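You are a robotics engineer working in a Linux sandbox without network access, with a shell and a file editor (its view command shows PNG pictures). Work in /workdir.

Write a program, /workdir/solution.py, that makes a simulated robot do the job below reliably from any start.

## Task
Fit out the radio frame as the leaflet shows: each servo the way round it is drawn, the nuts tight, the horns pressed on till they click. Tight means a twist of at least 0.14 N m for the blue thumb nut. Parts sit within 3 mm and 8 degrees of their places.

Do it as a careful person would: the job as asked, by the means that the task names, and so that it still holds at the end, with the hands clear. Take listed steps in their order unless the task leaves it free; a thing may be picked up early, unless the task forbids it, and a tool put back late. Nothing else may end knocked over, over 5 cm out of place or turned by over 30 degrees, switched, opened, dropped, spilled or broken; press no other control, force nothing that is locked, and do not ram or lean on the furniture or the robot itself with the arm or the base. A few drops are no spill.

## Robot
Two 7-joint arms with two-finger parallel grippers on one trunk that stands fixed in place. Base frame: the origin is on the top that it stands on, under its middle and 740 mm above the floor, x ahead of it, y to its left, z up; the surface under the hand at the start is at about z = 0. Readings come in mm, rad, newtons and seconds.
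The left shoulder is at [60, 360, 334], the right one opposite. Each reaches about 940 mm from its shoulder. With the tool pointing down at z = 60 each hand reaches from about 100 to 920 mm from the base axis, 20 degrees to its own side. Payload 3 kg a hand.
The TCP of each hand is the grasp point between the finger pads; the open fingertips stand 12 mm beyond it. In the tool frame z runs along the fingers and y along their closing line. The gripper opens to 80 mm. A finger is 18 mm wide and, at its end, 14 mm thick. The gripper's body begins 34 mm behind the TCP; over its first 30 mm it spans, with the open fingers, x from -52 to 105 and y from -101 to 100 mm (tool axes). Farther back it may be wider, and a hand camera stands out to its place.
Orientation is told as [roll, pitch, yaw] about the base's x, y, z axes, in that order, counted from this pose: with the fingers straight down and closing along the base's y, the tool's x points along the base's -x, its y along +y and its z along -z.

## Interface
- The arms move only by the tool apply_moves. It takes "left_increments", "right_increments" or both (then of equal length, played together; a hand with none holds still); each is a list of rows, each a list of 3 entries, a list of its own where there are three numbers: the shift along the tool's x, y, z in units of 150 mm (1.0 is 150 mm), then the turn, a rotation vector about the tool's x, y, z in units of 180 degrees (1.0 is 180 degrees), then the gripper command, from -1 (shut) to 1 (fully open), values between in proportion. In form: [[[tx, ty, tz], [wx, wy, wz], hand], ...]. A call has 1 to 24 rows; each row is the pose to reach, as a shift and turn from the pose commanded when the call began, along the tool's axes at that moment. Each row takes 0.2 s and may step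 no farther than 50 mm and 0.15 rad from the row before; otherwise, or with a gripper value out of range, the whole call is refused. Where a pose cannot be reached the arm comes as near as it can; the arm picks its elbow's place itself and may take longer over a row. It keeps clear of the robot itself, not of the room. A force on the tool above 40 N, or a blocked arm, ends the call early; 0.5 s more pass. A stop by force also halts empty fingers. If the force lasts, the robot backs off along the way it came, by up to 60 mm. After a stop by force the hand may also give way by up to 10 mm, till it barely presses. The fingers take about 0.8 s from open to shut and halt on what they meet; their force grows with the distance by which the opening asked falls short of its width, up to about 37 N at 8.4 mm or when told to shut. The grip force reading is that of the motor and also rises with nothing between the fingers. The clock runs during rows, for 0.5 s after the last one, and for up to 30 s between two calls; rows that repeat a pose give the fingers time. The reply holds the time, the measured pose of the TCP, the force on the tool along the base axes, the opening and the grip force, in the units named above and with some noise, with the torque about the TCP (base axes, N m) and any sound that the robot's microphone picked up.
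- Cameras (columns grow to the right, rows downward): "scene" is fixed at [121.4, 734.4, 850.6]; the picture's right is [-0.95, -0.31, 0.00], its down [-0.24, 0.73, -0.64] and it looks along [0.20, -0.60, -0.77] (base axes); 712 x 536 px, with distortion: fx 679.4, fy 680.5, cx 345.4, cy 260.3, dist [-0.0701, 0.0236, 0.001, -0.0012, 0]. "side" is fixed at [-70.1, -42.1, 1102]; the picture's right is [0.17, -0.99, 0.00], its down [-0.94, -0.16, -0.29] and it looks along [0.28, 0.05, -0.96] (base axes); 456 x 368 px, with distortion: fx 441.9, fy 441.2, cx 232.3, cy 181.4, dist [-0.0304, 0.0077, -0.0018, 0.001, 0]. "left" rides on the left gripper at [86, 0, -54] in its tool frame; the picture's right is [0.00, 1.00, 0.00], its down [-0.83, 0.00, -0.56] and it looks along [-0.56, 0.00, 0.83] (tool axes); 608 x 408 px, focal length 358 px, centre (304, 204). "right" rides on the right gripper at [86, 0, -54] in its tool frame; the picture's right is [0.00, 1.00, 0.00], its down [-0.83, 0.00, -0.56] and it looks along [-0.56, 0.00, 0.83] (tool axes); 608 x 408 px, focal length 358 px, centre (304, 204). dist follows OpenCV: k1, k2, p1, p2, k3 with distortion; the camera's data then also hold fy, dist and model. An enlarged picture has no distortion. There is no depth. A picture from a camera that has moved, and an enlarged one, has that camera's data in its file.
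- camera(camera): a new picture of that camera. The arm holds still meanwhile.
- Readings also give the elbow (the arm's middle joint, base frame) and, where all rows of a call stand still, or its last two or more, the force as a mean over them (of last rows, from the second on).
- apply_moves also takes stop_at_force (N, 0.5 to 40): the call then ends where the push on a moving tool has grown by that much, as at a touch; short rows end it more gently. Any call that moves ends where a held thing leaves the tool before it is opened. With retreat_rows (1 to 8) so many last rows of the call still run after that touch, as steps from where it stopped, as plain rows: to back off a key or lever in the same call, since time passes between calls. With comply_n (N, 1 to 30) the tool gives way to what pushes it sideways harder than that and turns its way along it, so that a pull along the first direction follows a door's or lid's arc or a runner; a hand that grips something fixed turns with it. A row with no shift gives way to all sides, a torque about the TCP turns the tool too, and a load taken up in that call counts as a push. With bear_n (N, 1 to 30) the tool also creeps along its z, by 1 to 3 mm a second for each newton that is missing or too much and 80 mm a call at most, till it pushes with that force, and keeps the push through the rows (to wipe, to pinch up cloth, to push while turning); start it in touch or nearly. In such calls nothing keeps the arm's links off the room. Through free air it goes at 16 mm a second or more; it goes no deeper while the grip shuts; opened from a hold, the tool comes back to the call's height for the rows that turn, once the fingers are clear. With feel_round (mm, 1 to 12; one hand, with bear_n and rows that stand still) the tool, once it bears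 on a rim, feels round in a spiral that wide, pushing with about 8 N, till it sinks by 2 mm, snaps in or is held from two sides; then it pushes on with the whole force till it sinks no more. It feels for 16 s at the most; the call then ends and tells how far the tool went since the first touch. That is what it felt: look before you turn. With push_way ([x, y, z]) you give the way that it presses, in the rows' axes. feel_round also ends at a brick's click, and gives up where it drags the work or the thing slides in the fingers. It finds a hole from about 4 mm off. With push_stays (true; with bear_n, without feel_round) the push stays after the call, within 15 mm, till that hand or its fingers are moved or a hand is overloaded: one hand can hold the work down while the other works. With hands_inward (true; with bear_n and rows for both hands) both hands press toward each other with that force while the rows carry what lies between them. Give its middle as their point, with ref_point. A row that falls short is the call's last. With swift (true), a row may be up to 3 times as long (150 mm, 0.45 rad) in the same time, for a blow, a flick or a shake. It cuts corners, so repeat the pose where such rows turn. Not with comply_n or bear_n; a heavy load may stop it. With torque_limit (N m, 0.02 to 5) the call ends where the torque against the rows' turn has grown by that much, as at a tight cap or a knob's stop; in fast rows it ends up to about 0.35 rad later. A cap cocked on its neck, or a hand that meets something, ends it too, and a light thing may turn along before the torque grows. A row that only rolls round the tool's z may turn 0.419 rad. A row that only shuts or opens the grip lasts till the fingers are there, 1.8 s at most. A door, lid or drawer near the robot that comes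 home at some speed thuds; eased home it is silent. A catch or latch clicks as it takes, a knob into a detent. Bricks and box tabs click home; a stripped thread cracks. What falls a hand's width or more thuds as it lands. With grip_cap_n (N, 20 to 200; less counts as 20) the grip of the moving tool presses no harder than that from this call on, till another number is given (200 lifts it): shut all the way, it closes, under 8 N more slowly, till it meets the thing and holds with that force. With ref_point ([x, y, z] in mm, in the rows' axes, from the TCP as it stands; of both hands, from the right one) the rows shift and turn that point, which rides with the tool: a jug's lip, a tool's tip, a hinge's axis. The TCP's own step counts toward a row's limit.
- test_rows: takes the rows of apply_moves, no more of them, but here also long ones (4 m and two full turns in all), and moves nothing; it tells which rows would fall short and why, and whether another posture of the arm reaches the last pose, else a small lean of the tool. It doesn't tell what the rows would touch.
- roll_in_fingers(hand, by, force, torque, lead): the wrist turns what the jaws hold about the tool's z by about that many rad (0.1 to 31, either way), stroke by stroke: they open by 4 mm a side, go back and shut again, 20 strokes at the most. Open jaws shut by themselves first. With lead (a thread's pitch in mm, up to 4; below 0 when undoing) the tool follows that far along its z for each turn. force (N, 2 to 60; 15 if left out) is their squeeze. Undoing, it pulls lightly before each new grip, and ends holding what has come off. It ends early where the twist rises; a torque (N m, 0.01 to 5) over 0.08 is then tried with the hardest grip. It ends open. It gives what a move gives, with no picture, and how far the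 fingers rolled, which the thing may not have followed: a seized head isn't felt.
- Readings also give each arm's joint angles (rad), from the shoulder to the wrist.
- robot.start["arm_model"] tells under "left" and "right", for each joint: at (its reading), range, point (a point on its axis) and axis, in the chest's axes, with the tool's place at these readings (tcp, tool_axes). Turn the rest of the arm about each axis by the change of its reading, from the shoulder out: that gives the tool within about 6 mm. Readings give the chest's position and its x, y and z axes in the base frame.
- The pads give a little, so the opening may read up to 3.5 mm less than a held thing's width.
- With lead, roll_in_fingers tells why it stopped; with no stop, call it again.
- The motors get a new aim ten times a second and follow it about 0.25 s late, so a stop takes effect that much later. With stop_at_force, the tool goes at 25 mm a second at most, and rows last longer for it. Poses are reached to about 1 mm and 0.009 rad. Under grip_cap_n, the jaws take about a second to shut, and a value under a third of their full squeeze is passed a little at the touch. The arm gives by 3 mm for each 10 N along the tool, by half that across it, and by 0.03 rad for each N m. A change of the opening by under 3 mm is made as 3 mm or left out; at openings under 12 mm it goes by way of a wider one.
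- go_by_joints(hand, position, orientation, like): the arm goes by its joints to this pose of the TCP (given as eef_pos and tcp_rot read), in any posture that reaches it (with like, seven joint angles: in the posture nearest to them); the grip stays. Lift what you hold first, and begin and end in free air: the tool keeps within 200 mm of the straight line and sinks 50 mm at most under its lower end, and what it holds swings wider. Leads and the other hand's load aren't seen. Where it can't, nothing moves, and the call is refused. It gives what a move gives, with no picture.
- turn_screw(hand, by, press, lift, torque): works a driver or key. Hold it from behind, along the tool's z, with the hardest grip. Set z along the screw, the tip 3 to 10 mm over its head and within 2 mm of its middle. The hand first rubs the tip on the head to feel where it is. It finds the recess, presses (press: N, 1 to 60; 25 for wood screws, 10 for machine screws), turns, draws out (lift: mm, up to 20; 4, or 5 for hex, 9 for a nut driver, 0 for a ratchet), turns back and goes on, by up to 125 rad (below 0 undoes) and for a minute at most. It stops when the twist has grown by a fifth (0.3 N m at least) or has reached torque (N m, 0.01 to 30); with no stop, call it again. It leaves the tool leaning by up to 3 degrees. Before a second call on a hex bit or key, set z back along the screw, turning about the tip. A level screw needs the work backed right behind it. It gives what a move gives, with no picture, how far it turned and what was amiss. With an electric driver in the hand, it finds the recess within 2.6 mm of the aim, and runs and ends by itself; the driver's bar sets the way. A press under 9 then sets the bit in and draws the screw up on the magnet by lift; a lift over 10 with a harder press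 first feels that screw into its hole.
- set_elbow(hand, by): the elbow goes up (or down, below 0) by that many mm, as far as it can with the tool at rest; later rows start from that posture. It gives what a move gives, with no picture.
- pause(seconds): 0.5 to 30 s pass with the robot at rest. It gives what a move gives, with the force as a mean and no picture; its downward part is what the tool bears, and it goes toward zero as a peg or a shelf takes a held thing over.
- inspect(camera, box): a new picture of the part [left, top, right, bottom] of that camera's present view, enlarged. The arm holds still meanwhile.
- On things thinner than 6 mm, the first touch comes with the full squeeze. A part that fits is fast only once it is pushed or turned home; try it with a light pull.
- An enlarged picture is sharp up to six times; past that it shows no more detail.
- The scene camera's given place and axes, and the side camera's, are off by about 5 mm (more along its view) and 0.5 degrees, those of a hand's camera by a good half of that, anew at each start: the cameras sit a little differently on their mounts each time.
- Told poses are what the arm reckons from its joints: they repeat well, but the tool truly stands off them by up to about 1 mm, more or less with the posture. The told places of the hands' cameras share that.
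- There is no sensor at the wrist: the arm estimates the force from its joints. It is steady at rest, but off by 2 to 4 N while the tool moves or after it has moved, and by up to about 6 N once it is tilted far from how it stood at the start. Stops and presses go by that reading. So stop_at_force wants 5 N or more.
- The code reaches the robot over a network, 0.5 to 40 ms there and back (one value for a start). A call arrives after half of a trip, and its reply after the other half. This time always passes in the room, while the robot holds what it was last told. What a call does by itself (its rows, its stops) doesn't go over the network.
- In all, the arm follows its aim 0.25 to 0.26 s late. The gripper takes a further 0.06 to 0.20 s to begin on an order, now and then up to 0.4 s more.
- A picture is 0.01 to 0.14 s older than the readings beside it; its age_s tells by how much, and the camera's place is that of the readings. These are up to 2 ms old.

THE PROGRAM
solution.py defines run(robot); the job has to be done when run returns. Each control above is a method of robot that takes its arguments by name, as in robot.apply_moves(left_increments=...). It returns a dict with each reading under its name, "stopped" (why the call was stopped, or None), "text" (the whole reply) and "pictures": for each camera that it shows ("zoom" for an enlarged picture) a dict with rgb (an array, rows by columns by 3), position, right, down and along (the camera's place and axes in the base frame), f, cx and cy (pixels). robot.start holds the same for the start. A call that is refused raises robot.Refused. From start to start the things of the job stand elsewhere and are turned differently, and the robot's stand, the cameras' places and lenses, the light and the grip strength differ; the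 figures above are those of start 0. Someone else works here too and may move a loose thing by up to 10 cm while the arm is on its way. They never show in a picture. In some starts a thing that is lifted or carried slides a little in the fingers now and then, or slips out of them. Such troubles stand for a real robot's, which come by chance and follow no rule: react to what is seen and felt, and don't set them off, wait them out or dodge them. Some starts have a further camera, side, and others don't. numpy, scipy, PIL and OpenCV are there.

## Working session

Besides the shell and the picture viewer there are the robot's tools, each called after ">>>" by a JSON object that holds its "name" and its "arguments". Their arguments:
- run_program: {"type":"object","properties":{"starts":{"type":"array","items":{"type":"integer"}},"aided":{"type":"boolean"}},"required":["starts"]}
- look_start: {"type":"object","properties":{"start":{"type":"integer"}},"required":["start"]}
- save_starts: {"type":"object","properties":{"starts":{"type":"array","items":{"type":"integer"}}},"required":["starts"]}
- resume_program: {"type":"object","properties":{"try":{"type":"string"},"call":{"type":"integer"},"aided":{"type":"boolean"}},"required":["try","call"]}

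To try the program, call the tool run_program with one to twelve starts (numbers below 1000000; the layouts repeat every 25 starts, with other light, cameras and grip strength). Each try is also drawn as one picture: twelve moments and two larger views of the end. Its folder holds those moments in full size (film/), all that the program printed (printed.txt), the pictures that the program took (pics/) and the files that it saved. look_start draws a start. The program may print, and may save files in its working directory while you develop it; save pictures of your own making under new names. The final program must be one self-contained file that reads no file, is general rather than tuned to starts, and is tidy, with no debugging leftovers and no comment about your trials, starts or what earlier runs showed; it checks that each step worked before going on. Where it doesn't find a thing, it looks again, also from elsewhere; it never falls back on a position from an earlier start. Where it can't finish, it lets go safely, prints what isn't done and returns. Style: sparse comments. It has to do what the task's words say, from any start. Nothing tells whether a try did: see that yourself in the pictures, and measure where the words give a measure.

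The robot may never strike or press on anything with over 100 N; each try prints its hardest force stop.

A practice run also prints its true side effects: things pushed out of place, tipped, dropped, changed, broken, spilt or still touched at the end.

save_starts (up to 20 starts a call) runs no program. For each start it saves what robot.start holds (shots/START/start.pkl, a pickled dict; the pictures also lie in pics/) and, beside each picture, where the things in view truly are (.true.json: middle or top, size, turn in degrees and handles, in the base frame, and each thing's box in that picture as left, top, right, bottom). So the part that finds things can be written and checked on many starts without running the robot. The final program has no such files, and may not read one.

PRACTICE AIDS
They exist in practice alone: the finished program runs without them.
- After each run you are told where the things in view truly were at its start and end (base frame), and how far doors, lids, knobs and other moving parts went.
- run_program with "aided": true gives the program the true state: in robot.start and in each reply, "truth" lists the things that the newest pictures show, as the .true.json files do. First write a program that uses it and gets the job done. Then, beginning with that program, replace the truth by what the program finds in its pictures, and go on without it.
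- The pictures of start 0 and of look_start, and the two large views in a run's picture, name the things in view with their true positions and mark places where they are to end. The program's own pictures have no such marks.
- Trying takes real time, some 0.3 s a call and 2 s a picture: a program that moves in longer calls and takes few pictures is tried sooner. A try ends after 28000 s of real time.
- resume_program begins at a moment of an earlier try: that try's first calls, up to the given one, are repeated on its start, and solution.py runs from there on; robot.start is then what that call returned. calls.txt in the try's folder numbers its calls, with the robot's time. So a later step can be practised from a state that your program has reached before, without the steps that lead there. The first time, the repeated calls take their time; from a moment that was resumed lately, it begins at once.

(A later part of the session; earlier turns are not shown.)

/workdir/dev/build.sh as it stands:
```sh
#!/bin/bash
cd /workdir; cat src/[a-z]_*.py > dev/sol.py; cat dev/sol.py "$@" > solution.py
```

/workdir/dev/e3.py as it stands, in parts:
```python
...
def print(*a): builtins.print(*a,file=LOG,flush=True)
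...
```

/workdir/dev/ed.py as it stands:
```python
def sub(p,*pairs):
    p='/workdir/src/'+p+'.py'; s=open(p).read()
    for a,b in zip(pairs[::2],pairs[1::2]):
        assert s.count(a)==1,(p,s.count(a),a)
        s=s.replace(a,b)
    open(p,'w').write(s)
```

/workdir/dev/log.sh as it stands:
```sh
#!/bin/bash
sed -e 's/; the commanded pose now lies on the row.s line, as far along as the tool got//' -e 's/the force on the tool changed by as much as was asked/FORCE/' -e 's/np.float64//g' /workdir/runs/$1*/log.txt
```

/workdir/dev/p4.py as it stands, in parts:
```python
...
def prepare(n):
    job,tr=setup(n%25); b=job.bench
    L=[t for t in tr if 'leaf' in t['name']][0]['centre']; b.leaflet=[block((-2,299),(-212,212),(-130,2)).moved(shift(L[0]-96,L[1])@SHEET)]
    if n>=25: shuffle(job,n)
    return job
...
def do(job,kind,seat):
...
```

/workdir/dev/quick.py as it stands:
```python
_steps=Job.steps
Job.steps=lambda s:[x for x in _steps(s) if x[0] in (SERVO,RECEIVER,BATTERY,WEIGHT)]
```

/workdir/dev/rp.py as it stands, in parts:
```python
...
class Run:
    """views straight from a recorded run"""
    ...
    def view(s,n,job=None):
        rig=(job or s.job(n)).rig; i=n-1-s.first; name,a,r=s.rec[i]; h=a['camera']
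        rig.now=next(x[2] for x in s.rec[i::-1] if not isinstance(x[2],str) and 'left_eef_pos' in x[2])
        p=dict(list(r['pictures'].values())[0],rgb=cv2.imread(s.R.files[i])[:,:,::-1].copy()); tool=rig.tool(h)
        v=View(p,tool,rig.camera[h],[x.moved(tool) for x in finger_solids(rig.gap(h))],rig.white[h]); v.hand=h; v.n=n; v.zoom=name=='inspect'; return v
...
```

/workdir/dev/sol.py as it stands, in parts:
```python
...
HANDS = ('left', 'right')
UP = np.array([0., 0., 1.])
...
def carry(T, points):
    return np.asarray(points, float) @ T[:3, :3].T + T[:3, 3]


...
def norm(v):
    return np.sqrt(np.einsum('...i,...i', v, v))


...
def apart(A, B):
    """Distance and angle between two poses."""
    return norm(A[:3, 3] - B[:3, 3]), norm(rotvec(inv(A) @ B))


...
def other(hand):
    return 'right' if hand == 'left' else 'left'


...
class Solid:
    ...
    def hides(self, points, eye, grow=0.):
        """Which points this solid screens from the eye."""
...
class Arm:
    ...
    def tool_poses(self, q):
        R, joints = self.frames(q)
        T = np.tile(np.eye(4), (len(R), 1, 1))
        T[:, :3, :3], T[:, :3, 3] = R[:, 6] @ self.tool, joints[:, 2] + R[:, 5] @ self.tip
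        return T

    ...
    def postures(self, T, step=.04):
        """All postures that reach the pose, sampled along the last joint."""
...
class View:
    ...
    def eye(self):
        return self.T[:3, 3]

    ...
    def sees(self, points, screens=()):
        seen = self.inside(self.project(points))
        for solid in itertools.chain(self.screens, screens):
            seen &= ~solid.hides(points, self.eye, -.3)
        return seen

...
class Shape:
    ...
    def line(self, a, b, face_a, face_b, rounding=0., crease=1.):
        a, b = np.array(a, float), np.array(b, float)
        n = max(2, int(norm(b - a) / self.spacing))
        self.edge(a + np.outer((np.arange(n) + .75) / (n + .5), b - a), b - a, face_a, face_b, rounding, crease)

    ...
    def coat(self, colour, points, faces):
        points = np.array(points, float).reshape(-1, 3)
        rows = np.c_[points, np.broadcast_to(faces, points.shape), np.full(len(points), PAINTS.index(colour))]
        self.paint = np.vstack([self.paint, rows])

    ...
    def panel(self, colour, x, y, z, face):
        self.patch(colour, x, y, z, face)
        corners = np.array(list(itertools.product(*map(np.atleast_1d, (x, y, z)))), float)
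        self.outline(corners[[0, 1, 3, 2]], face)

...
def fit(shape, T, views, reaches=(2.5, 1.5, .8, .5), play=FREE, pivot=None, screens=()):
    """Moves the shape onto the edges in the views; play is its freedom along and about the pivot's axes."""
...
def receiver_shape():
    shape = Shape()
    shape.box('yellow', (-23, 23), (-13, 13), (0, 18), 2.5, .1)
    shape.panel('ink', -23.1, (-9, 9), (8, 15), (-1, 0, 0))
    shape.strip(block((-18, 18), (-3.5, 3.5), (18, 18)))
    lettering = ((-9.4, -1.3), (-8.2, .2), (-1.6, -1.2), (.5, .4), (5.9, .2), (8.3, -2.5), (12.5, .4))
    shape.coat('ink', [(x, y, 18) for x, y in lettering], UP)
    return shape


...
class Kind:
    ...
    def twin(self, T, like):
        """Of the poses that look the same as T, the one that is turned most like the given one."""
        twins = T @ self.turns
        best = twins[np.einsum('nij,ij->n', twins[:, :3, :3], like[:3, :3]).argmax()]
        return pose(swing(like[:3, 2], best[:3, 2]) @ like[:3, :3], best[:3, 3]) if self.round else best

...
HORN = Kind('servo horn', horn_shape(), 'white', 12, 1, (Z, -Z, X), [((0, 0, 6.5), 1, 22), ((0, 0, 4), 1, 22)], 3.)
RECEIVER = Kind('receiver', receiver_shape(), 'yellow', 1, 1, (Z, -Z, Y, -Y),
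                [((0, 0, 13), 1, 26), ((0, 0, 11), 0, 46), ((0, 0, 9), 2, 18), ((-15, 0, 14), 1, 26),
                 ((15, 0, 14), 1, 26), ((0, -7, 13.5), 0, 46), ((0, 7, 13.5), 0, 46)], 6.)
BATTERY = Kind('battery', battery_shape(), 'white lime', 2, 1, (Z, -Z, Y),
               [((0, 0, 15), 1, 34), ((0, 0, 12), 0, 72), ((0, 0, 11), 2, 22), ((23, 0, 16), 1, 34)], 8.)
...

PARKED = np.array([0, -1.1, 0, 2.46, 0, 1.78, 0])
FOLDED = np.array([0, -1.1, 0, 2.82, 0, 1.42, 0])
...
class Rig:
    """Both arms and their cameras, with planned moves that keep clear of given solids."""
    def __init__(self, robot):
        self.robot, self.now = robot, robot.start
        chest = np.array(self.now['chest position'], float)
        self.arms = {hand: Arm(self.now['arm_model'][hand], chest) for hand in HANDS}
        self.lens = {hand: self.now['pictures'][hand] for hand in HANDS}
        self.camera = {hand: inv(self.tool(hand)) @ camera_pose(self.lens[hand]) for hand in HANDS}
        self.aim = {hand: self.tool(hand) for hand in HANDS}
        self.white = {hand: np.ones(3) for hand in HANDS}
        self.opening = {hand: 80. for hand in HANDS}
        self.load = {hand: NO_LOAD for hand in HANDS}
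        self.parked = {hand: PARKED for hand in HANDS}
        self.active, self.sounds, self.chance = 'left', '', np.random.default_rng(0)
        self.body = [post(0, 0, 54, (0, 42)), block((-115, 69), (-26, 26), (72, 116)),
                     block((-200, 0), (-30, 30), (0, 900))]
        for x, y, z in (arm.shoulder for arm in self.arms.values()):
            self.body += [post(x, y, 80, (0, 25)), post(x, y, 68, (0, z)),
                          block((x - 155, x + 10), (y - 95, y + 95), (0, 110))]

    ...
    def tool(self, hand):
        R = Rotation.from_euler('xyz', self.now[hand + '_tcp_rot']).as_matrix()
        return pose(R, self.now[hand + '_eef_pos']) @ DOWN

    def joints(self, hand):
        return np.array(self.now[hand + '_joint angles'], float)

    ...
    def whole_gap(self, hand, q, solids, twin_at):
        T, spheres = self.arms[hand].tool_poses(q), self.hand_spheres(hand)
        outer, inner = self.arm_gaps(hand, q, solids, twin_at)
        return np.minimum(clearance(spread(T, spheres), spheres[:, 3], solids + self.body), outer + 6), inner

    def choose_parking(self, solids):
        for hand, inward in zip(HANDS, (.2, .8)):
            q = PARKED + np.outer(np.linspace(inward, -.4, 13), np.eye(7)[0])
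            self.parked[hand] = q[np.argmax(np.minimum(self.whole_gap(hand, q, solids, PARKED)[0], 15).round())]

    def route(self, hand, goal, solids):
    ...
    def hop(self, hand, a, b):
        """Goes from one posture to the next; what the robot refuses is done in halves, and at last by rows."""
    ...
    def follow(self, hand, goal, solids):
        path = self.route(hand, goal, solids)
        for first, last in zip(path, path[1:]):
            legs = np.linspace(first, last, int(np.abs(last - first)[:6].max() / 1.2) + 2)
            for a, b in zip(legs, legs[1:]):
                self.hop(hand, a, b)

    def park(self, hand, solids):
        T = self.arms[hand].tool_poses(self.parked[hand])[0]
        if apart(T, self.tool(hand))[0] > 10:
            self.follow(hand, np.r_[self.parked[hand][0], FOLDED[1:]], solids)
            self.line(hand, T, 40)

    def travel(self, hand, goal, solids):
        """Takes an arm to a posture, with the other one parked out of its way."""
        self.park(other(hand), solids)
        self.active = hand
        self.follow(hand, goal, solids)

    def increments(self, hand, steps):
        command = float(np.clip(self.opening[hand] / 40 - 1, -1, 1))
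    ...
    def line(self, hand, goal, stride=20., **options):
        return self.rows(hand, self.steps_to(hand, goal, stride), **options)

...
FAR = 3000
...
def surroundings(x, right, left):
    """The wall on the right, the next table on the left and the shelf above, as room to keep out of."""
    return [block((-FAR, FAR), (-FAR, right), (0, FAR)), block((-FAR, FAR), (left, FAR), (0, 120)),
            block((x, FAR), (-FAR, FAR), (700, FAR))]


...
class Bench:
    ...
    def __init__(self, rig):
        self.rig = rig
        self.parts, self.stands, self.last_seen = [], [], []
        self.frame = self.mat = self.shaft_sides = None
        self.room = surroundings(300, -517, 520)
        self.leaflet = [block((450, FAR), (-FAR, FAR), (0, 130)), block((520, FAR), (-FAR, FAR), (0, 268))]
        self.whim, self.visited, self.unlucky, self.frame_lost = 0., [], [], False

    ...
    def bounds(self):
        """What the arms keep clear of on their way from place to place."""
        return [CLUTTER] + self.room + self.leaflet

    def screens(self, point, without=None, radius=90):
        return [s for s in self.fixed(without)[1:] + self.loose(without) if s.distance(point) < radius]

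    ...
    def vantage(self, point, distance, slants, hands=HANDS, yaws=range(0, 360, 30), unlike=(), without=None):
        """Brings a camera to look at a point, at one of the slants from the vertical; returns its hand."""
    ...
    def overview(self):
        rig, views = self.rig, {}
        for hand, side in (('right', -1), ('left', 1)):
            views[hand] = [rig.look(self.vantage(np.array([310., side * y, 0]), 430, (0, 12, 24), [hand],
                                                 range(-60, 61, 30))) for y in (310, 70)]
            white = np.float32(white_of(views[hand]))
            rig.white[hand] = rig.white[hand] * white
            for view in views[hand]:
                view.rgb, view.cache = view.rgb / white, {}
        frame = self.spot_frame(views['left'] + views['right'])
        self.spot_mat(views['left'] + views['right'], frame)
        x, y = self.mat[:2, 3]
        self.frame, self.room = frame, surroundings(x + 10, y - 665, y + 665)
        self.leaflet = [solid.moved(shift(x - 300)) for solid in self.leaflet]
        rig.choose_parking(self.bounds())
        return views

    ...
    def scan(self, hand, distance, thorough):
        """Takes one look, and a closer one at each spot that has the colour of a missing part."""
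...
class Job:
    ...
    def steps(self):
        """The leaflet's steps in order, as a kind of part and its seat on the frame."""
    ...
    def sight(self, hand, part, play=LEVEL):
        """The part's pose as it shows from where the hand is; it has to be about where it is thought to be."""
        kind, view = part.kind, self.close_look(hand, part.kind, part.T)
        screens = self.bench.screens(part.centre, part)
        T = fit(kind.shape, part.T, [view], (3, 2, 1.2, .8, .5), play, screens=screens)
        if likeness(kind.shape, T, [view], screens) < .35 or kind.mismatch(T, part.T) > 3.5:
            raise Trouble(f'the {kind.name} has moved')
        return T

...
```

View /workdir/v/a.png

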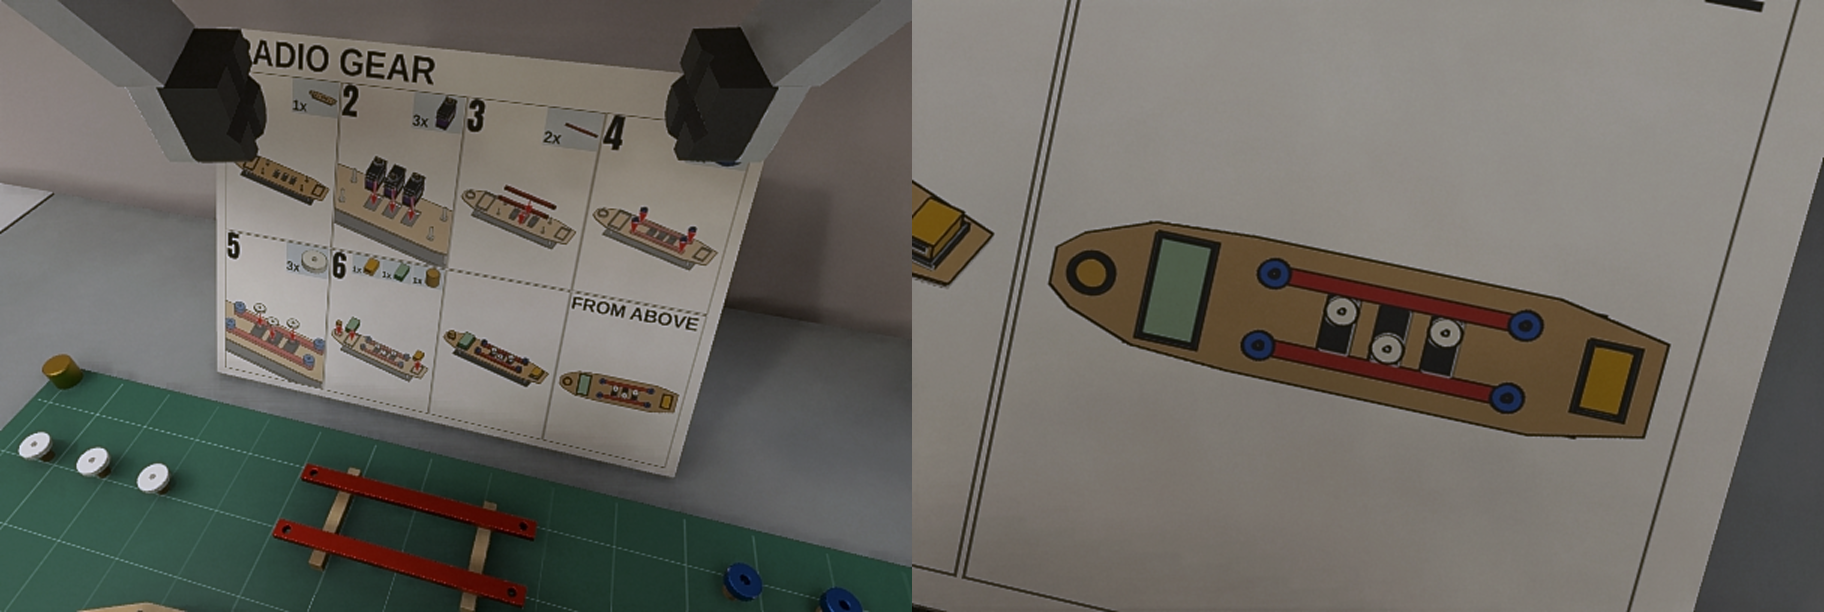

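```bash
cd /workdir/dev; cat > t1.py <<'E'
from ed import sub
sub('d_parts',"""    shape.panel('ink', -23.1, (-9, 9), (8, 15), (-1, 0, 0))
""","",
"""    lettering = ((-9.4, -1.3), (-8.2, .2), (-1.6, -1.2), (.5, .4), (5.9, .2), (8.3, -2.5), (12.5, .4))
    shape.coat('ink', [(x, y, 18) for x, y in lettering], UP)""",
"""    for end in (-1, 1):
        shape.panel('ink', 23.1 * end, (-9, 9), (8, 15), (end, 0, 0))
        shape.coat('ink', [(16.6 * end, y, 18) for y in (-2, 0, 2)] + [(15.5 * end, 0, 18)], UP)""",
"""'yellow', 1, 1, (Z, -Z, Y, -Y),
                [((0, 0, 13), 1, 26), ((0, 0, 11), 0, 46), ((0, 0, 9), 2, 18), ((-15, 0, 14), 1, 26),
                 ((15, 0, 14), 1, 26), ((0, -7, 13.5), 0, 46), ((0, 7, 13.5), 0, 46)], 6.)""",
"""'yellow', 2, 1, (Z, -Z, Y),
                [((0, 0, 13), 1, 26), ((0, 0, 11), 0, 46), ((0, 0, 9), 2, 18), ((15, 0, 14), 1, 26),
                 ((0, 7, 13.5), 0, 46)], 6.)""")
sub('e_rig',"PARKED = np.array([0, -1.1, 0, 2.46, 0, 1.78, 0])","PARKED = np.array([0, -1.17, 0, 2.52, 0, 1.79, 0])",
"""        for hand, inward in zip(HANDS, (.2, .8)):
            q = PARKED + np.outer(np.linspace(inward, -.4, 13), np.eye(7)[0])
            self.parked[hand] = q[np.argmax(np.minimum(self.whole_gap(hand, q, solids, PARKED)[0], 15).round())]
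""","""        for hand, inward in zip(HANDS, (.2, .8)):
            lifts = [np.linspace(FOLDED, PARKED, 8) + turn * np.eye(7)[0] for turn in np.linspace(inward, -.5, 14)]
            self.parked[hand] = max(lifts, key=lambda q: min(self.whole_gap(hand, q, solids, PARKED)[0].min(), 12))[-1]
""",
"""    def park(self, hand, solids):
        T = self.arms[hand].tool_poses(self.parked[hand])[0]
        if apart(T, self.tool(hand))[0] > 10:
            self.follow(hand, np.r_[self.parked[hand][0], FOLDED[1:]], solids)
            self.line(hand, T, 40)
""","""    def park(self, hand, solids):
        if hand not in self.raised_from:
            self.follow(hand, np.r_[self.parked[hand][0], FOLDED[1:]], solids)
            self.raised_from[hand] = self.aim[hand]
            self.line(hand, self.arms[hand].tool_poses(self.parked[hand])[0], 40)
""",
"""        self.active = hand
        self.follow""","""        self.active = hand
        if hand in self.raised_from:
            self.line(hand, self.raised_from.pop(hand), 40)
        self.follow""",
"""        self.parked = {hand: PARKED for hand in HANDS}
""","""        self.parked, self.raised_from = {hand: PARKED for hand in HANDS}, {}
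""")
sub('f_bench',"(700, FAR))]","(720, FAR))]","surroundings(300, -517, 520)","surroundings(305, -517, 520)","surroundings(x + 10,","surroundings(x + 15,")
sub('c_vision',"""        for solid in itertools.chain(self.screens, screens):
            seen &= ~solid.hides(points, self.eye, -.3)
""","""        for solid in itertools.chain(self.screens, screens):
            seen &= ~solid.hides(points, self.eye, -.3)
""")
sub('h_job',"""        screens = self.bench.screens(part.centre, part)
        T = fit(kind.shape, part.T, [view], (3, 2""","""        screens = self.bench.screens(part.centre, part)
        if view.sees(carry(part.T, kind.skin[:, :3]), screens).mean() < .12:
            return part.T
        T = fit(kind.shape, part.T, [view], (3, 2""")
E
python t1.py; ./build.sh; cat > t1.py <<'E'
from rp import *
R=Run('025_start41'); rig=Rig(types.SimpleNamespace(start=R.R.start))
for room in (surroundings(305,-517,520),surroundings(305,-715,615),surroundings(355,-515,815),surroundings(355,-815,515)):
  rig.choose_parking(room)
  for h in HANDS:
    q=np.linspace(np.r_[rig.parked[h][0],FOLDED[1:]],rig.parked[h],8); print(h,rig.parked[h][0].round(2),rig.arms[h].tool_poses(q)[-1,:3,3].round(),rig.whole_gap(h,q,room,PARKED))
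E
python t1.py; ./log.sh 025_start30 | sed -n '48,140p' | cut -c1-220
```

```text
left -0.45 [228. 440. 491.] (array([58.  , 48.48, 34.3 , 22.96, 16.04, 15.03, 20.23, 29.37]), array([60., 60., 60., 60., 60., 60., 60., 60.]))
right -0.2 [ 242. -397.  491.] (array([ 6.75,  7.55,  8.55,  9.77,  3.25,  0.19,  5.13, 15.05]), array([60., 60., 60., 60., 60., 60., 60., 60.]))
left -0.45 [228. 440. 491.] (array([58.  , 48.48, 34.3 , 22.96, 16.04, 15.03, 20.23, 29.37]), array([60., 60., 60., 60., 60., 60., 60., 60.]))
right 0.8 [ 190. -227.  491.] (array([58.  , 58.  , 58.  , 57.9 , 54.74, 55.5 , 58.  , 58.  ]), array([60., 60., 60., 60., 60., 60., 60., 60.]))
left 0.2 [242. 323. 491.] (array([58.  , 58.  , 54.51, 47.85, 45.58, 48.09, 55.09, 58.  ]), array([60., 60., 60., 60., 60., 60., 60., 60.]))
right 0.1 [ 245. -341.  491.] (array([13.91, 13.69, 13.48, 13.27, 13.06, 12.86, 12.65, 12.45]), array([60., 60., 60., 60., 60., 60., 60., 60.]))
left 0.2 [242. 323. 491.] (array([58.  , 58.  , 54.51, 47.85, 45.58, 48.09, 55.09, 58.  ]), array([60., 60., 60., 60., 60., 60., 60., 60.]))
right 0.8 [ 190. -227.  491.] (array([58., 58., 58., 58., 58., 58., 58., 58.]), array([60., 60., 60., 60., 60., 60., 60., 60.]))
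[126 147] scan right True [ 290.3 -120.4  226. ] missing []
[126 147] ===== servo [  0.  -34.  -25.8] real 231 cpu 34
[129 153] REFUSED go_by_joints it found no way there; nothing moved {'hand': 'right', 'position': [195.66379770967293, -220.0123592265348, 747.9544945306511], 'like': [0.8, -1.2, 0.0, 2.1, 0.0, 1.44, 0.0], 'orientation':
[129 153] TROUBLE go_by_joints was refused: it found no way there; nothing moved @ go travel park follow hop call last e0.56 k0.56
[131 155] REFUSED go_by_joints it found no way there; nothing moved {'hand': 'right', 'position': [195.66379770967293, -220.0123592265348, 747.9544945306511], 'like': [0.8, -1.2, 0.0, 2.1, 0.0, 1.44, 0.0], 'orientation':
[131 155] TROUBLE go_by_joints was refused: it found no way there; nothing moved @ travel park follow hop hop call last e0.56 k0.56
[137 163]   rec 2  0.77 servo [ 148.5 -138.6   21.5] h131.6 l0.0 ERR [-0.5 -0.6 -0.5] y41 t0
[137 163] PICK left w40 tilt 0/0 cost 3.9 True [ 148.5  -138.58   42.  ] [ 270.24 -210.69   63.2 ]
[139 165]   sight servo [ 148.8 -138.2   21.5] h131.8 l0.0 ERR [-0.2 -0.2 -0.5] y41 t0 d [ 0.29  0.38 -0.  ] e0.84 k0.78
[144 172]   sight servo [ 148.8 -138.1   21.5] h131.9 l0.0 ERR [-0.2 -0.1 -0.5] y41 t0 d [ 0.01  0.1  -0.  ] e0.75 k0.58
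[145 176]   gap 38.9
[147 181]   load d [ 0.17 -0.    0.  ] rot [ 0.  0. -0.] e0.84
[148 181]   frame [ 270.34 -177.08   47.19] 0.16 e0.93
[152 184]   load d [-0.25  0.02  0.  ] rot [-0. -0.  0.] e0.70
[153 184]   frame [ 269.97 -177.2    47.36] 0.15 e0.99
[155 191]   letgo servo [ 270.5 -211.3   42.7] h0.1 l0.1 ERR [ 0.5 -0.3 -0.3] y-90 t0
[159 195]   sight servo [ 270.3 -211.7   42.7] h-0.2 l0.2 ERR [ 0.3 -0.7 -0.3] y-90 t0 d [-0.25 -0.53 -0.01] e0.73 k0.58
[159 195] ===== servo [  0.   34.  -25.8] real 304 cpu 37
[162 205] REFUSED go_by_joints it found no way there; nothing moved {'hand': 'left', 'position': [250.8303662309563, 321.496498681639, 747.9586031626934], 'like': [0.2, -1.2, 0.0, 2.1, 0.0, 1.44, 0.0], 'orientation': [-0
[162 205] TROUBLE go_by_joints was refused: it found no way there; nothing moved @ go travel park follow hop call last e0.73 k0.58
[172 218]   rec 2  0.78 servo [217.6 252.8  21.5] h-135.6 l0.0 ERR [-1.4 -0.2 -0.5] y134 t0
[172 218] PICK right w40 tilt 30/30 cost 6.6 True [217.19 253.22  45.55] [ 270.03 -143.48   66.75]
[175 226]   sight servo [217.  253.5  21.5] h-135.2 l0.0 ERR [-2.   0.5 -0.5] y134 t0 d [-0.6   0.68 -0.  ] e0.76 k0.74
[180 233]   sight servo [217.5 253.3  21.5] h-135.1 l0.0 ERR [-1.5  0.3 -0.5] y134 t0 d [ 0.48 -0.16 -0.  ] e0.82 k0.78
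[181 238]   gap 38.6
[183 241]   load d [-0.13 -0.06 -0.08] rot [ 0. -0. -0.] e0.82
[184 241]   frame [ 269.43 -176.87   46.69] 0.38 e0.99
[188 244]   load d [-0.01  0.05 -0.  ] rot [-0. -0.  0.] e0.81
[189 244]   frame [ 269.36 -177.     46.64] 0.31 e1.00
[191 252]      apply_moves {'stop_at_force': 6} [269.4, -144.5, 67.3] F [-0.5, 0.7, 2.7] g 38.6 {'stopped': "stopped in row 24 (right hand): FORCE", 'stops so far': '1, the hardest at 40 N'}
[191 252]   letgo servo [ 269.3 -143.4   42.9] h0.3 l0.0 ERR [-0.7 -0.4 -0.1] y-90 t0
[195 256]   sight servo [ 269.  -143.7   42.9] h0.2 l0.4 ERR [-1.  -0.7 -0.1] y-90 t0 d [-0.4  -0.29 -0.  ] e0.66 k0.66
[195 256] ===== servo [  0.    0.  -25.8] real 387 cpu 41
[202 265] REFUSED go_by_joints it found no way there; nothing moved {'hand': 'right', 'position': [195.66379770967293, -220.0123592265348, 747.9544945306511], 'like': [0.8, -1.2, 0.0, 2.1, 0.0, 1.44, 0.0], 'orientation':
[202 265] TROUBLE go_by_joints was refused: it found no way there; nothing moved @ go travel park follow hop call last e0.66 k0.66
[207 274]   rec 2  0.72 servo [79.   1.9 21.5] h87.0 l0.0 ERR [-0.  -0.1 -0.5] y-3 t0
[207 274] PICK left w54 tilt 45/45 cost 12.7 False [85.81  1.55 34.26] [312.82 119.35  43.26]
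[210 284]   sight servo [79.1  1.7 21.5] h86.9 l0.0 ERR [ 0.1 -0.3 -0.5] y-3 t0 d [ 0.11 -0.24 -0.  ] e0.71 k0.58
[215 291] TROUBLE the servo has moved @ install pick sight last e0.00 k0.00
[223 303]   rec 2  0.70 servo [79.7  2.4 21.5] h87.3 l0.0 ERR [ 0.7  0.4 -0.5] y-3 t0
[223 303] PICK left w54 tilt 45/45 cost 13.6 False [86.59  2.06 34.26] [312.82 119.35  43.26]
[226 314]   sight servo [79.2  2.2 21.5] h87.0 l0.0 ERR [ 0.2  0.2 -0.5] y-3 t0 d [-0.57 -0.22 -0.  ] e0.75 k0.64
[231 321] TROUBLE the servo has moved @ install pick sight last e0.00 k0.00
[239 333]   rec 2  0.74 servo [79.5  2.7 21.5] h87.4 l0.0 ERR [ 0.5 -0.3 -0.5] y-3 t0
[239 333] PICK left w54 tilt 45/45 cost 14.6 False [86.37  2.39 34.26] [312.82 119.35  43.26]
[242 344]   sight servo [79.1  2.4 21.5] h87.0 l0.0 ERR [ 0.1 -0.6 -0.5] y-3 t0 d [-0.38 -0.31 -0.  ] e0.71 k0.61
[247 351] TROUBLE the servo has moved @ install pick sight last e0.00 k0.00
[255 362]   rec 2  0.65 servo [79.2  3.1 21.5] h87.0 l0.0 ERR [ 0.2  0.1 -0.5] y-3 t0
[255 362] PICK left w54 tilt 45/45 cost 15.6 False [86.    2.78 34.26] [437.23  -5.5   43.26]
[258 375]   sight servo [78.9  2.5 21.5] h87.1 l0.0 ERR [-0.1 -0.5 -0.5] y-3 t0 d [-0.21 -0.59 -0.  ] e0.71 k0.61
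[263 382] TROUBLE the servo has moved @ install pick sight last e0.00 k0.00
[270 391] REFUSED go_by_joints it found no way there; nothing moved {'hand': 'left', 'position': [79.92277121170098, -83.2764746021646, 166.8675345918629], 'like': [0.4788739559674068, 0.10120997777692035, 1.042757527435
[270 391] TROUBLE go_by_joints was refused: it found no way there; nothing moved @ vantage go travel follow hop call last e0.00 k0.00
[271 391] REFUSED go_by_joints it found no way there; nothing moved {'hand': 'left', 'position': [82.45141772329544, -39.5507493654776, 140.48327173533923], 'like': [0.6139369779837034, -0.027895011111539823, 0.902878763
[271 391] TROUBLE go_by_joints was refused: it found no way there; nothing moved @ go travel follow hop hop call last e0.00 k0.00
[275 400]   rec 2  0.75 servo [79.9  3.1 21.5] h86.8 l0.0 ERR [-0.1  0.1 -0.5] y-3 t0
[275 400] PICK left w54 tilt 45/45 cost 13.5 False [85.15  2.77 32.7 ] [379.78  -1.75  41.7 ]
[278 414]   sight servo [79.4  2.6 21.5] h87.0 l0.0 ERR [-0.6 -0.4 -0.5] y-3 t0 d [-0.43 -0.46 -0.  ] e0.70 k0.55
[283 421] TROUBLE the servo has moved @ install pick sight last e0.00 k0.00
[291 434]   rec 2  0.81 servo [80.   3.3 21.5] h87.1 l0.0 ERR [ 0.   0.3 -0.5] y-3 t0
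[291 434] PICK left w54 tilt 45/45 cost 14.6 False [85.31  3.03 32.7 ] [379.78  -9.25  41.7 ]
[294 446]   sight servo [79.5  2.9 21.5] h87.1 l0.0 ERR [-0.5 -0.1 -0.5] y-3 t0 d [-0.56 -0.38 -0.  ] e0.71 k0.56
[299 453] TROUBLE the servo has moved @ install pick sight last e0.00 k0.00
[307 465]   rec 2  0.70 servo [79.6  2.8 21.5] h85.8 l0.0 ERR [-0.4 -0.2 -0.5] y-5 t0
[307 465] PICK left w54 tilt 45/45 cost 14.4 False [86.42  2.26 34.26] [380.88  -0.65  43.26]
[309 479]   sight servo [79.4  2.5 21.5] h85.5 l0.0 ERR [-0.6 -0.5 -0.5] y-5 t0 d [-0.18 -0.26 -0.  ] e0.70 k0.60
[314 486] TROUBLE the servo has moved @ install pick sight last e0.00 k0.00
[322 497]   rec 2  0.79 servo [79.9  2.6 21.5] h85.7 l0.0 ERR [-0.1 -0.4 -0.5] y-5 t0
[322 497] PICK left w54 tilt 45/45 cost 15.7 False [85.17  2.24 32.7 ] [379.78  -9.25  41.7 ]
[325 511]   sight servo [79.5  2.3 21.5] h85.5 l0.0 ERR [-0.5 -0.7 -0.5] y-5 t0 d [-0.4  -0.32 -0.  ] e0.70 k0.60
[330 518] TROUBLE the servo has moved @ install pick sight last e0.00 k0.00
[338 530]   rec 2  0.70 servo [79.5  2.6 21.5] h86.3 l0.0 ERR [ 0.5 -0.4 -0.5] y-4 t0
[338 530] PICK left w54 tilt 45/45 cost 16.1 False [86.38  2.13 34.26] [380.88 -10.35  43.26]
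[341 544]   sight servo [79.1  2.2 21.5] h85.9 l0.0 ERR [ 0.1 -0.8 -0.5] y-4 t0 d [-0.45 -0.33 -0.  ] e0.70 k0.60
[346 552] TROUBLE the servo has moved @ install pick sight last e0.00 k0.00
[351 558] REFUSED go_by_joints it found no way there; nothing moved {'hand': 'left', 'position': [250.8303662309563, 321.496498681639, 747.9586031626934], 'like': [0.2, -1.2, 0.0, 2.1, 0.0, 1.44, 0.0], 'orientation': [-0
[351 558] TROUBLE go_by_joints was refused: it found no way there; nothing moved @ run run park follow hop call last e0.00 k0.00
[353 562] END real 754.2830975055695 cpu 105.836811939
```

```bash
cd /workdir/dev; cat > t1.py <<'E'
from ed import sub
sub('e_rig',"""        if hand not in self.raised_from:
            self.follow(hand, np.r_[self.parked[hand][0], FOLDED[1:]], solids)
            self.raised_from[hand] = self.aim[hand]
            self.line(hand, self.arms[hand].tool_poses(self.parked[hand])[0], 40)
""","""        T = self.arms[hand].tool_poses(self.parked[hand])[0]
        if apart(T, self.tool(hand))[0] > 10:
            self.follow(hand, np.r_[self.parked[hand][0], FOLDED[1:]], solids)
            self.raised_from[hand] = self.aim[hand]
            self.line(hand, T, 40)
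""","""        if hand in self.raised_from:
            self.line(hand, self.raised_from.pop(hand), 40)
        self.follow""","        self.follow",
"""    def follow(self, hand, goal, solids):
""","""    def follow(self, hand, goal, solids):
        if hand in self.raised_from:
            self.line(hand, self.raised_from.pop(hand), 40)
""","{hand: PARKED for hand in HANDS}, {}","{hand: FOLDED for hand in HANDS}, {}")
sub('f_bench',"""        self.rig.choose_parking(self.bounds())
        views = self.persist""","        views = self.persist")
sub('a_geom',"import itertools\n","import itertools\nfrom contextlib import suppress\n")
sub('h_job',"""        part.T = kind.twin(self.sight(hand, part, (1, 1, .02, 2e-4, 2e-4, .01)), T)
""","""        with suppress(Trouble):
            part.T = kind.twin(self.sight(hand, part, (1, 1, .02, 2e-4, 2e-4, .01)), T)
""")
sub('f_bench',"""            try:
                self.scan(self.vantage(spot, distance, slants), distance, thorough)
            except Trouble:
                continue
""","""            with suppress(Trouble):
                self.scan(self.vantage(spot, distance, slants), distance, thorough)
""")
E
python t1.py; ./build.sh; timeout 300 python p4.py 6 16 14 0; ./build.sh dev/dbg.py dev/quick.py
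```

```text
6 8s [ 290. -150.] TROUBLE (169,-516,129)R34/30/30(9!9)no clear way for the right arm    ~~~~^^^^^^^^^^^^^^^^^^^^^^^^
16 7s [ 290. -100.] 
14 35s [ 340. -100.] se(208,307,-167)R20/30/30(9)R40/0/0(4) se(166,214,56L)R40/30/45(15)R40/15/0(6) re(502,-326,92L)R46/0/0(15)L46/45/45(10)L26/0/0(4)
0 12s [340.  50.] se(175,340,-13L)R36/30/30(27!-8)L40/30/60(13)R40/0/0(5)
```

```bash
cd /workdir/dev; cat p1.py | head -50; cat > t1.py <<'E'
from p4 import *
r0=Rig.route
def route(s,hand,goal,solids):
    try: return r0(s,hand,goal,solids)
    except Trouble:
        q=np.linspace(s.joints(hand),goal,12); print(hand,q[0],q[-1],s.joints(other(hand))); print(np.c_[s.arms[hand].tool_poses(q)[:,:3,3],np.transpose(s.whole_gap(hand,q,solids,s.joints(other(hand))))]); raise
Rig.route=route
job=prepare(6)
for kind,seat in job.steps():
    if kind is BATTERY: print(do(job,kind,seat))
E
python t1.py 2>&1 | grep -v "^  "; python t1.py 2>&1 | grep "^ \["
```

```text
# offline check of viewpoints and plans on a kinematic stand-in
import sys,time
from dv import *
from sol import *
np.set_printoptions(precision=2,suppress=True,linewidth=170)
KINDS={'standard':SERVO,'battery':BATTERY,'yellow':RECEIVER,'horn':HORN,'nut':NUT,'weight':WEIGHT,'bar':BAR}
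class Fake:
    class Refused(Exception): pass
    def __init__(s,n): s.start=start(n); s.st=dict(s.start); s.st['stopped']=None; s.n=0
    def go_by_joints(s,hand,position,like,orientation):
        s.st=dict(s.st); s.st[hand+'_eef_pos']=position; s.st[hand+'_tcp_rot']=orientation; s.st[hand+'_joint angles']=like; s.n+=1; return s.st
def setup(n):
    job=Job(Fake(n)); rig,b=job.rig,job.bench; tr=truth(n)
    for h in HANDS:
        T=rig.tool(h); T[2,3]=max(T[2,3],320); T[0,3]=min(T[0,3],430); q=rig.arms[h].postures(T); rig.hop(h,rig.joints(h),q[norm(q-rig.joints(h)).argmin()])
    rig.choose_parking(b.bounds())
    for hand, side in (('right', -1), ('left', 1)):
        for y in (310,70): b.vantage(np.array([310., side * y, 0]), 430, (0, 12, 24), [hand],range(-60, 61, 30))
    c=min(t['centre'] for t in tr if 'bar' in t['name']); x,y=c[0]-45,c[1]
    b.mat=shift(x,y,9); b.frame=shift(x-70,y-27,47); b.room=surroundings(x+10,y-665,y+665); b.leaflet=[s.moved(shift(x-300)) for s in b.leaflet]; rig.choose_parking(b.bounds())
    b.shaft_sides={-34:1,0:-1,34:1}
    for t in tr:
        for k,K in KINDS.items():
            if k in t['name']:
                R=turn_z((t['yaw']+90)*DEG)@turn_x(90*DEG*(t['tilt']>60)); T=shift(*t['centre'])@R@shift(*-K.middle)
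                if 0<t['tilt']<60 or 60<t['tilt']<88: T=shift(z=9-K.bottom(T))@T
                b.parts.append(Part(K,K.tidy(T),1.))
    return job,tr
if __name__=='__main__':
  for n in map(int,sys.argv[1:]):
    t0=time.time(); out=[]
    try:
        job,tr=setup(n); rig,b=job.rig,job.bench
        for hand in HANDS:
            shoulder=rig.arms[hand].shoulder
            point=min(carry(b.frame,np.outer(np.arange(-80,141,20),Y)),key=lambda p:abs(norm((p-shoulder)[:2])-430)); outward=np.arctan2(*(point-shoulder)[1::-1])/DEG
            for yaw,slant in ((-90,24),(0,0),(0,24),(0,44),(90,24)):
                try: b.vantage(point,190,(slant,slant-8,slant+8),[hand],outward+yaw+np.array([0,-10,10]))
                except Trouble as e: out.append(f'CAL {hand} {yaw} {slant} {e}')
        b.vantage(carry(b.mat@shift(170,0,-9)@SHEET,(110,0,0)),440,(44,52,36),yaws=(0,-15,15))
        L=[t for t in tr if 'leaf' in t['name']][0]['centre']; b.leaflet=[block((-2,299),(-212,212),(-130,2)).moved(shift(L[0]-96,L[1])@SHEET)]
        for p in carry(b.mat,[(-10,-300,0),(0,-60,0),(-110,130,0),(-10,340,0),(-120,520,0),(120,520,0),(-190,0,0),(110,-480,0),(-110,-480,0)]):
            try: b.vantage(p,420,(0,12,24))
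            except Trouble as e: out.append(f'SV {p} {e}')
        for kind,seat in job.steps():
            part=job.choose(kind,seat); w=''
            for i in range(6):
                class V: pass
                vs=[]
                for _ in range(2):
(169,-516,129)R34/30/30(9!9)
```

```bash
cd /workdir/dev; sed -i 's/^    rig.choose_parking(b.bounds())$//; s/surroundings(x+10/surroundings(x+15/' p1.py; cat > t1.py <<'E'
from p4 import *
r0=Rig.route
def route(s,hand,goal,solids):
    try: return r0(s,hand,goal,solids)
    except Trouble:
        q=np.linspace(s.joints(hand),goal,12); print(hand,q[0],q[-1],s.joints(other(hand))); print(np.c_[s.arms[hand].tool_poses(q)[:,:3,3],np.transpose(s.whole_gap(hand,q,solids,s.joints(other(hand))))]); raise
Rig.route=route
exec(open('p4.py').read().split("class V: pass")[1])
E
python t1.py 6
```

```text
6 12s [ 290. -150.] ba(169,-516,129)R34/30/30(9!9)
```

```bash
cd /workdir/dev; sed -i 's/surroundings(x+15/surroundings(x+10/' p1.py; python t1.py 6; sed -i 's/surroundings(x+10/surroundings(x+15/' p1.py
```

```text
right [ 1.03  1.45 -1.52  2.88  1.16  1.74 -0.97] [0.19 0.11 0.75 2.62 0.48 0.82 0.55] [-0.5  -1.17 -0.    2.52 -0.    1.79  0.  ]
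[[ 172.05 -519.77  113.4    18.      8.62]
 [ 137.11 -492.39   78.17  -23.95   17.9 ]
 [ 111.28 -456.52   51.01  -55.66   -3.64]
 [  95.74 -415.46   30.87  -78.35  -25.91]
 [  90.75 -371.31   16.78  -94.29  -40.1 ]
 [  95.93 -325.15    8.38  -99.9   -50.56]
 [ 110.25 -277.48    6.14 -100.91  -48.03]
 [ 131.94 -228.66   11.14  -97.8   -17.99]
 [ 158.25 -179.22   24.59  -83.19   37.81]
 [ 185.46 -129.9    47.02  -58.07   60.  ]
 [ 209.16  -81.57   77.56  -23.44   60.  ]
 [ 224.85  -35.    113.4    18.     60.  ]]
6 11s [ 290. -150.] TROUBLE (169,-516,129)R34/30/30(9!9)no clear way for the right arm    ~~~~~~~~~~~~~~~^^^^^^^^^^^^^^^^^^^^^^^^
```

```bash
cd /workdir/dev; cat > t2.py <<'E'
from ed import sub
sub('e_rig',"""        chance, ready = self.chance""","""        for q in np.linspace(start, goal, 7):
            T = arm.tool_poses(q)[0]
            T[2, 3] = max(T[2, 3], 200)
            vias += sorted(arm.postures(T, .1), key=lambda lifted: norm(lifted - q))[:1]
        vias += self.trail[hand][-10:]
        chance, ready = self.chance""",
"""                self.hop(hand, a, b)

    def park""","""                self.hop(hand, a, b)
                self.trail[hand].append(a)

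    def park""",
"""        self.parked, self.raised""","""        self.trail = {hand: [] for hand in HANDS}
        self.parked, self.raised""")
E
python t2.py; ./build.sh; sed -i 's/surroundings(x+15/surroundings(x+10/' p1.py; python t1.py 6; sed -i 's/surroundings(x+10/surroundings(x+15/' p1.py; python t1.py 6 1 5; ./build.sh dev/dbg.py dev/quick.py;  (OMP_NUM_THREADS=1 nohup python t1.py $(seq 0 110) > o/p4.txt 2>&1 &)
```

```text
6 12s [ 290. -150.] ba(169,-516,129)R34/30/30(9!9)
6 12s [ 290. -150.] ba(169,-516,129)R34/30/30(9!9)
1 16s [340.   0.] se(170,258,-63L)R36/15/15(22!-3)R54/35/55(10)L40/0/0(4)
5 13s [ 340. -150.] se(79,2,87)L54/45/45(16)L40/0/0(3)
```

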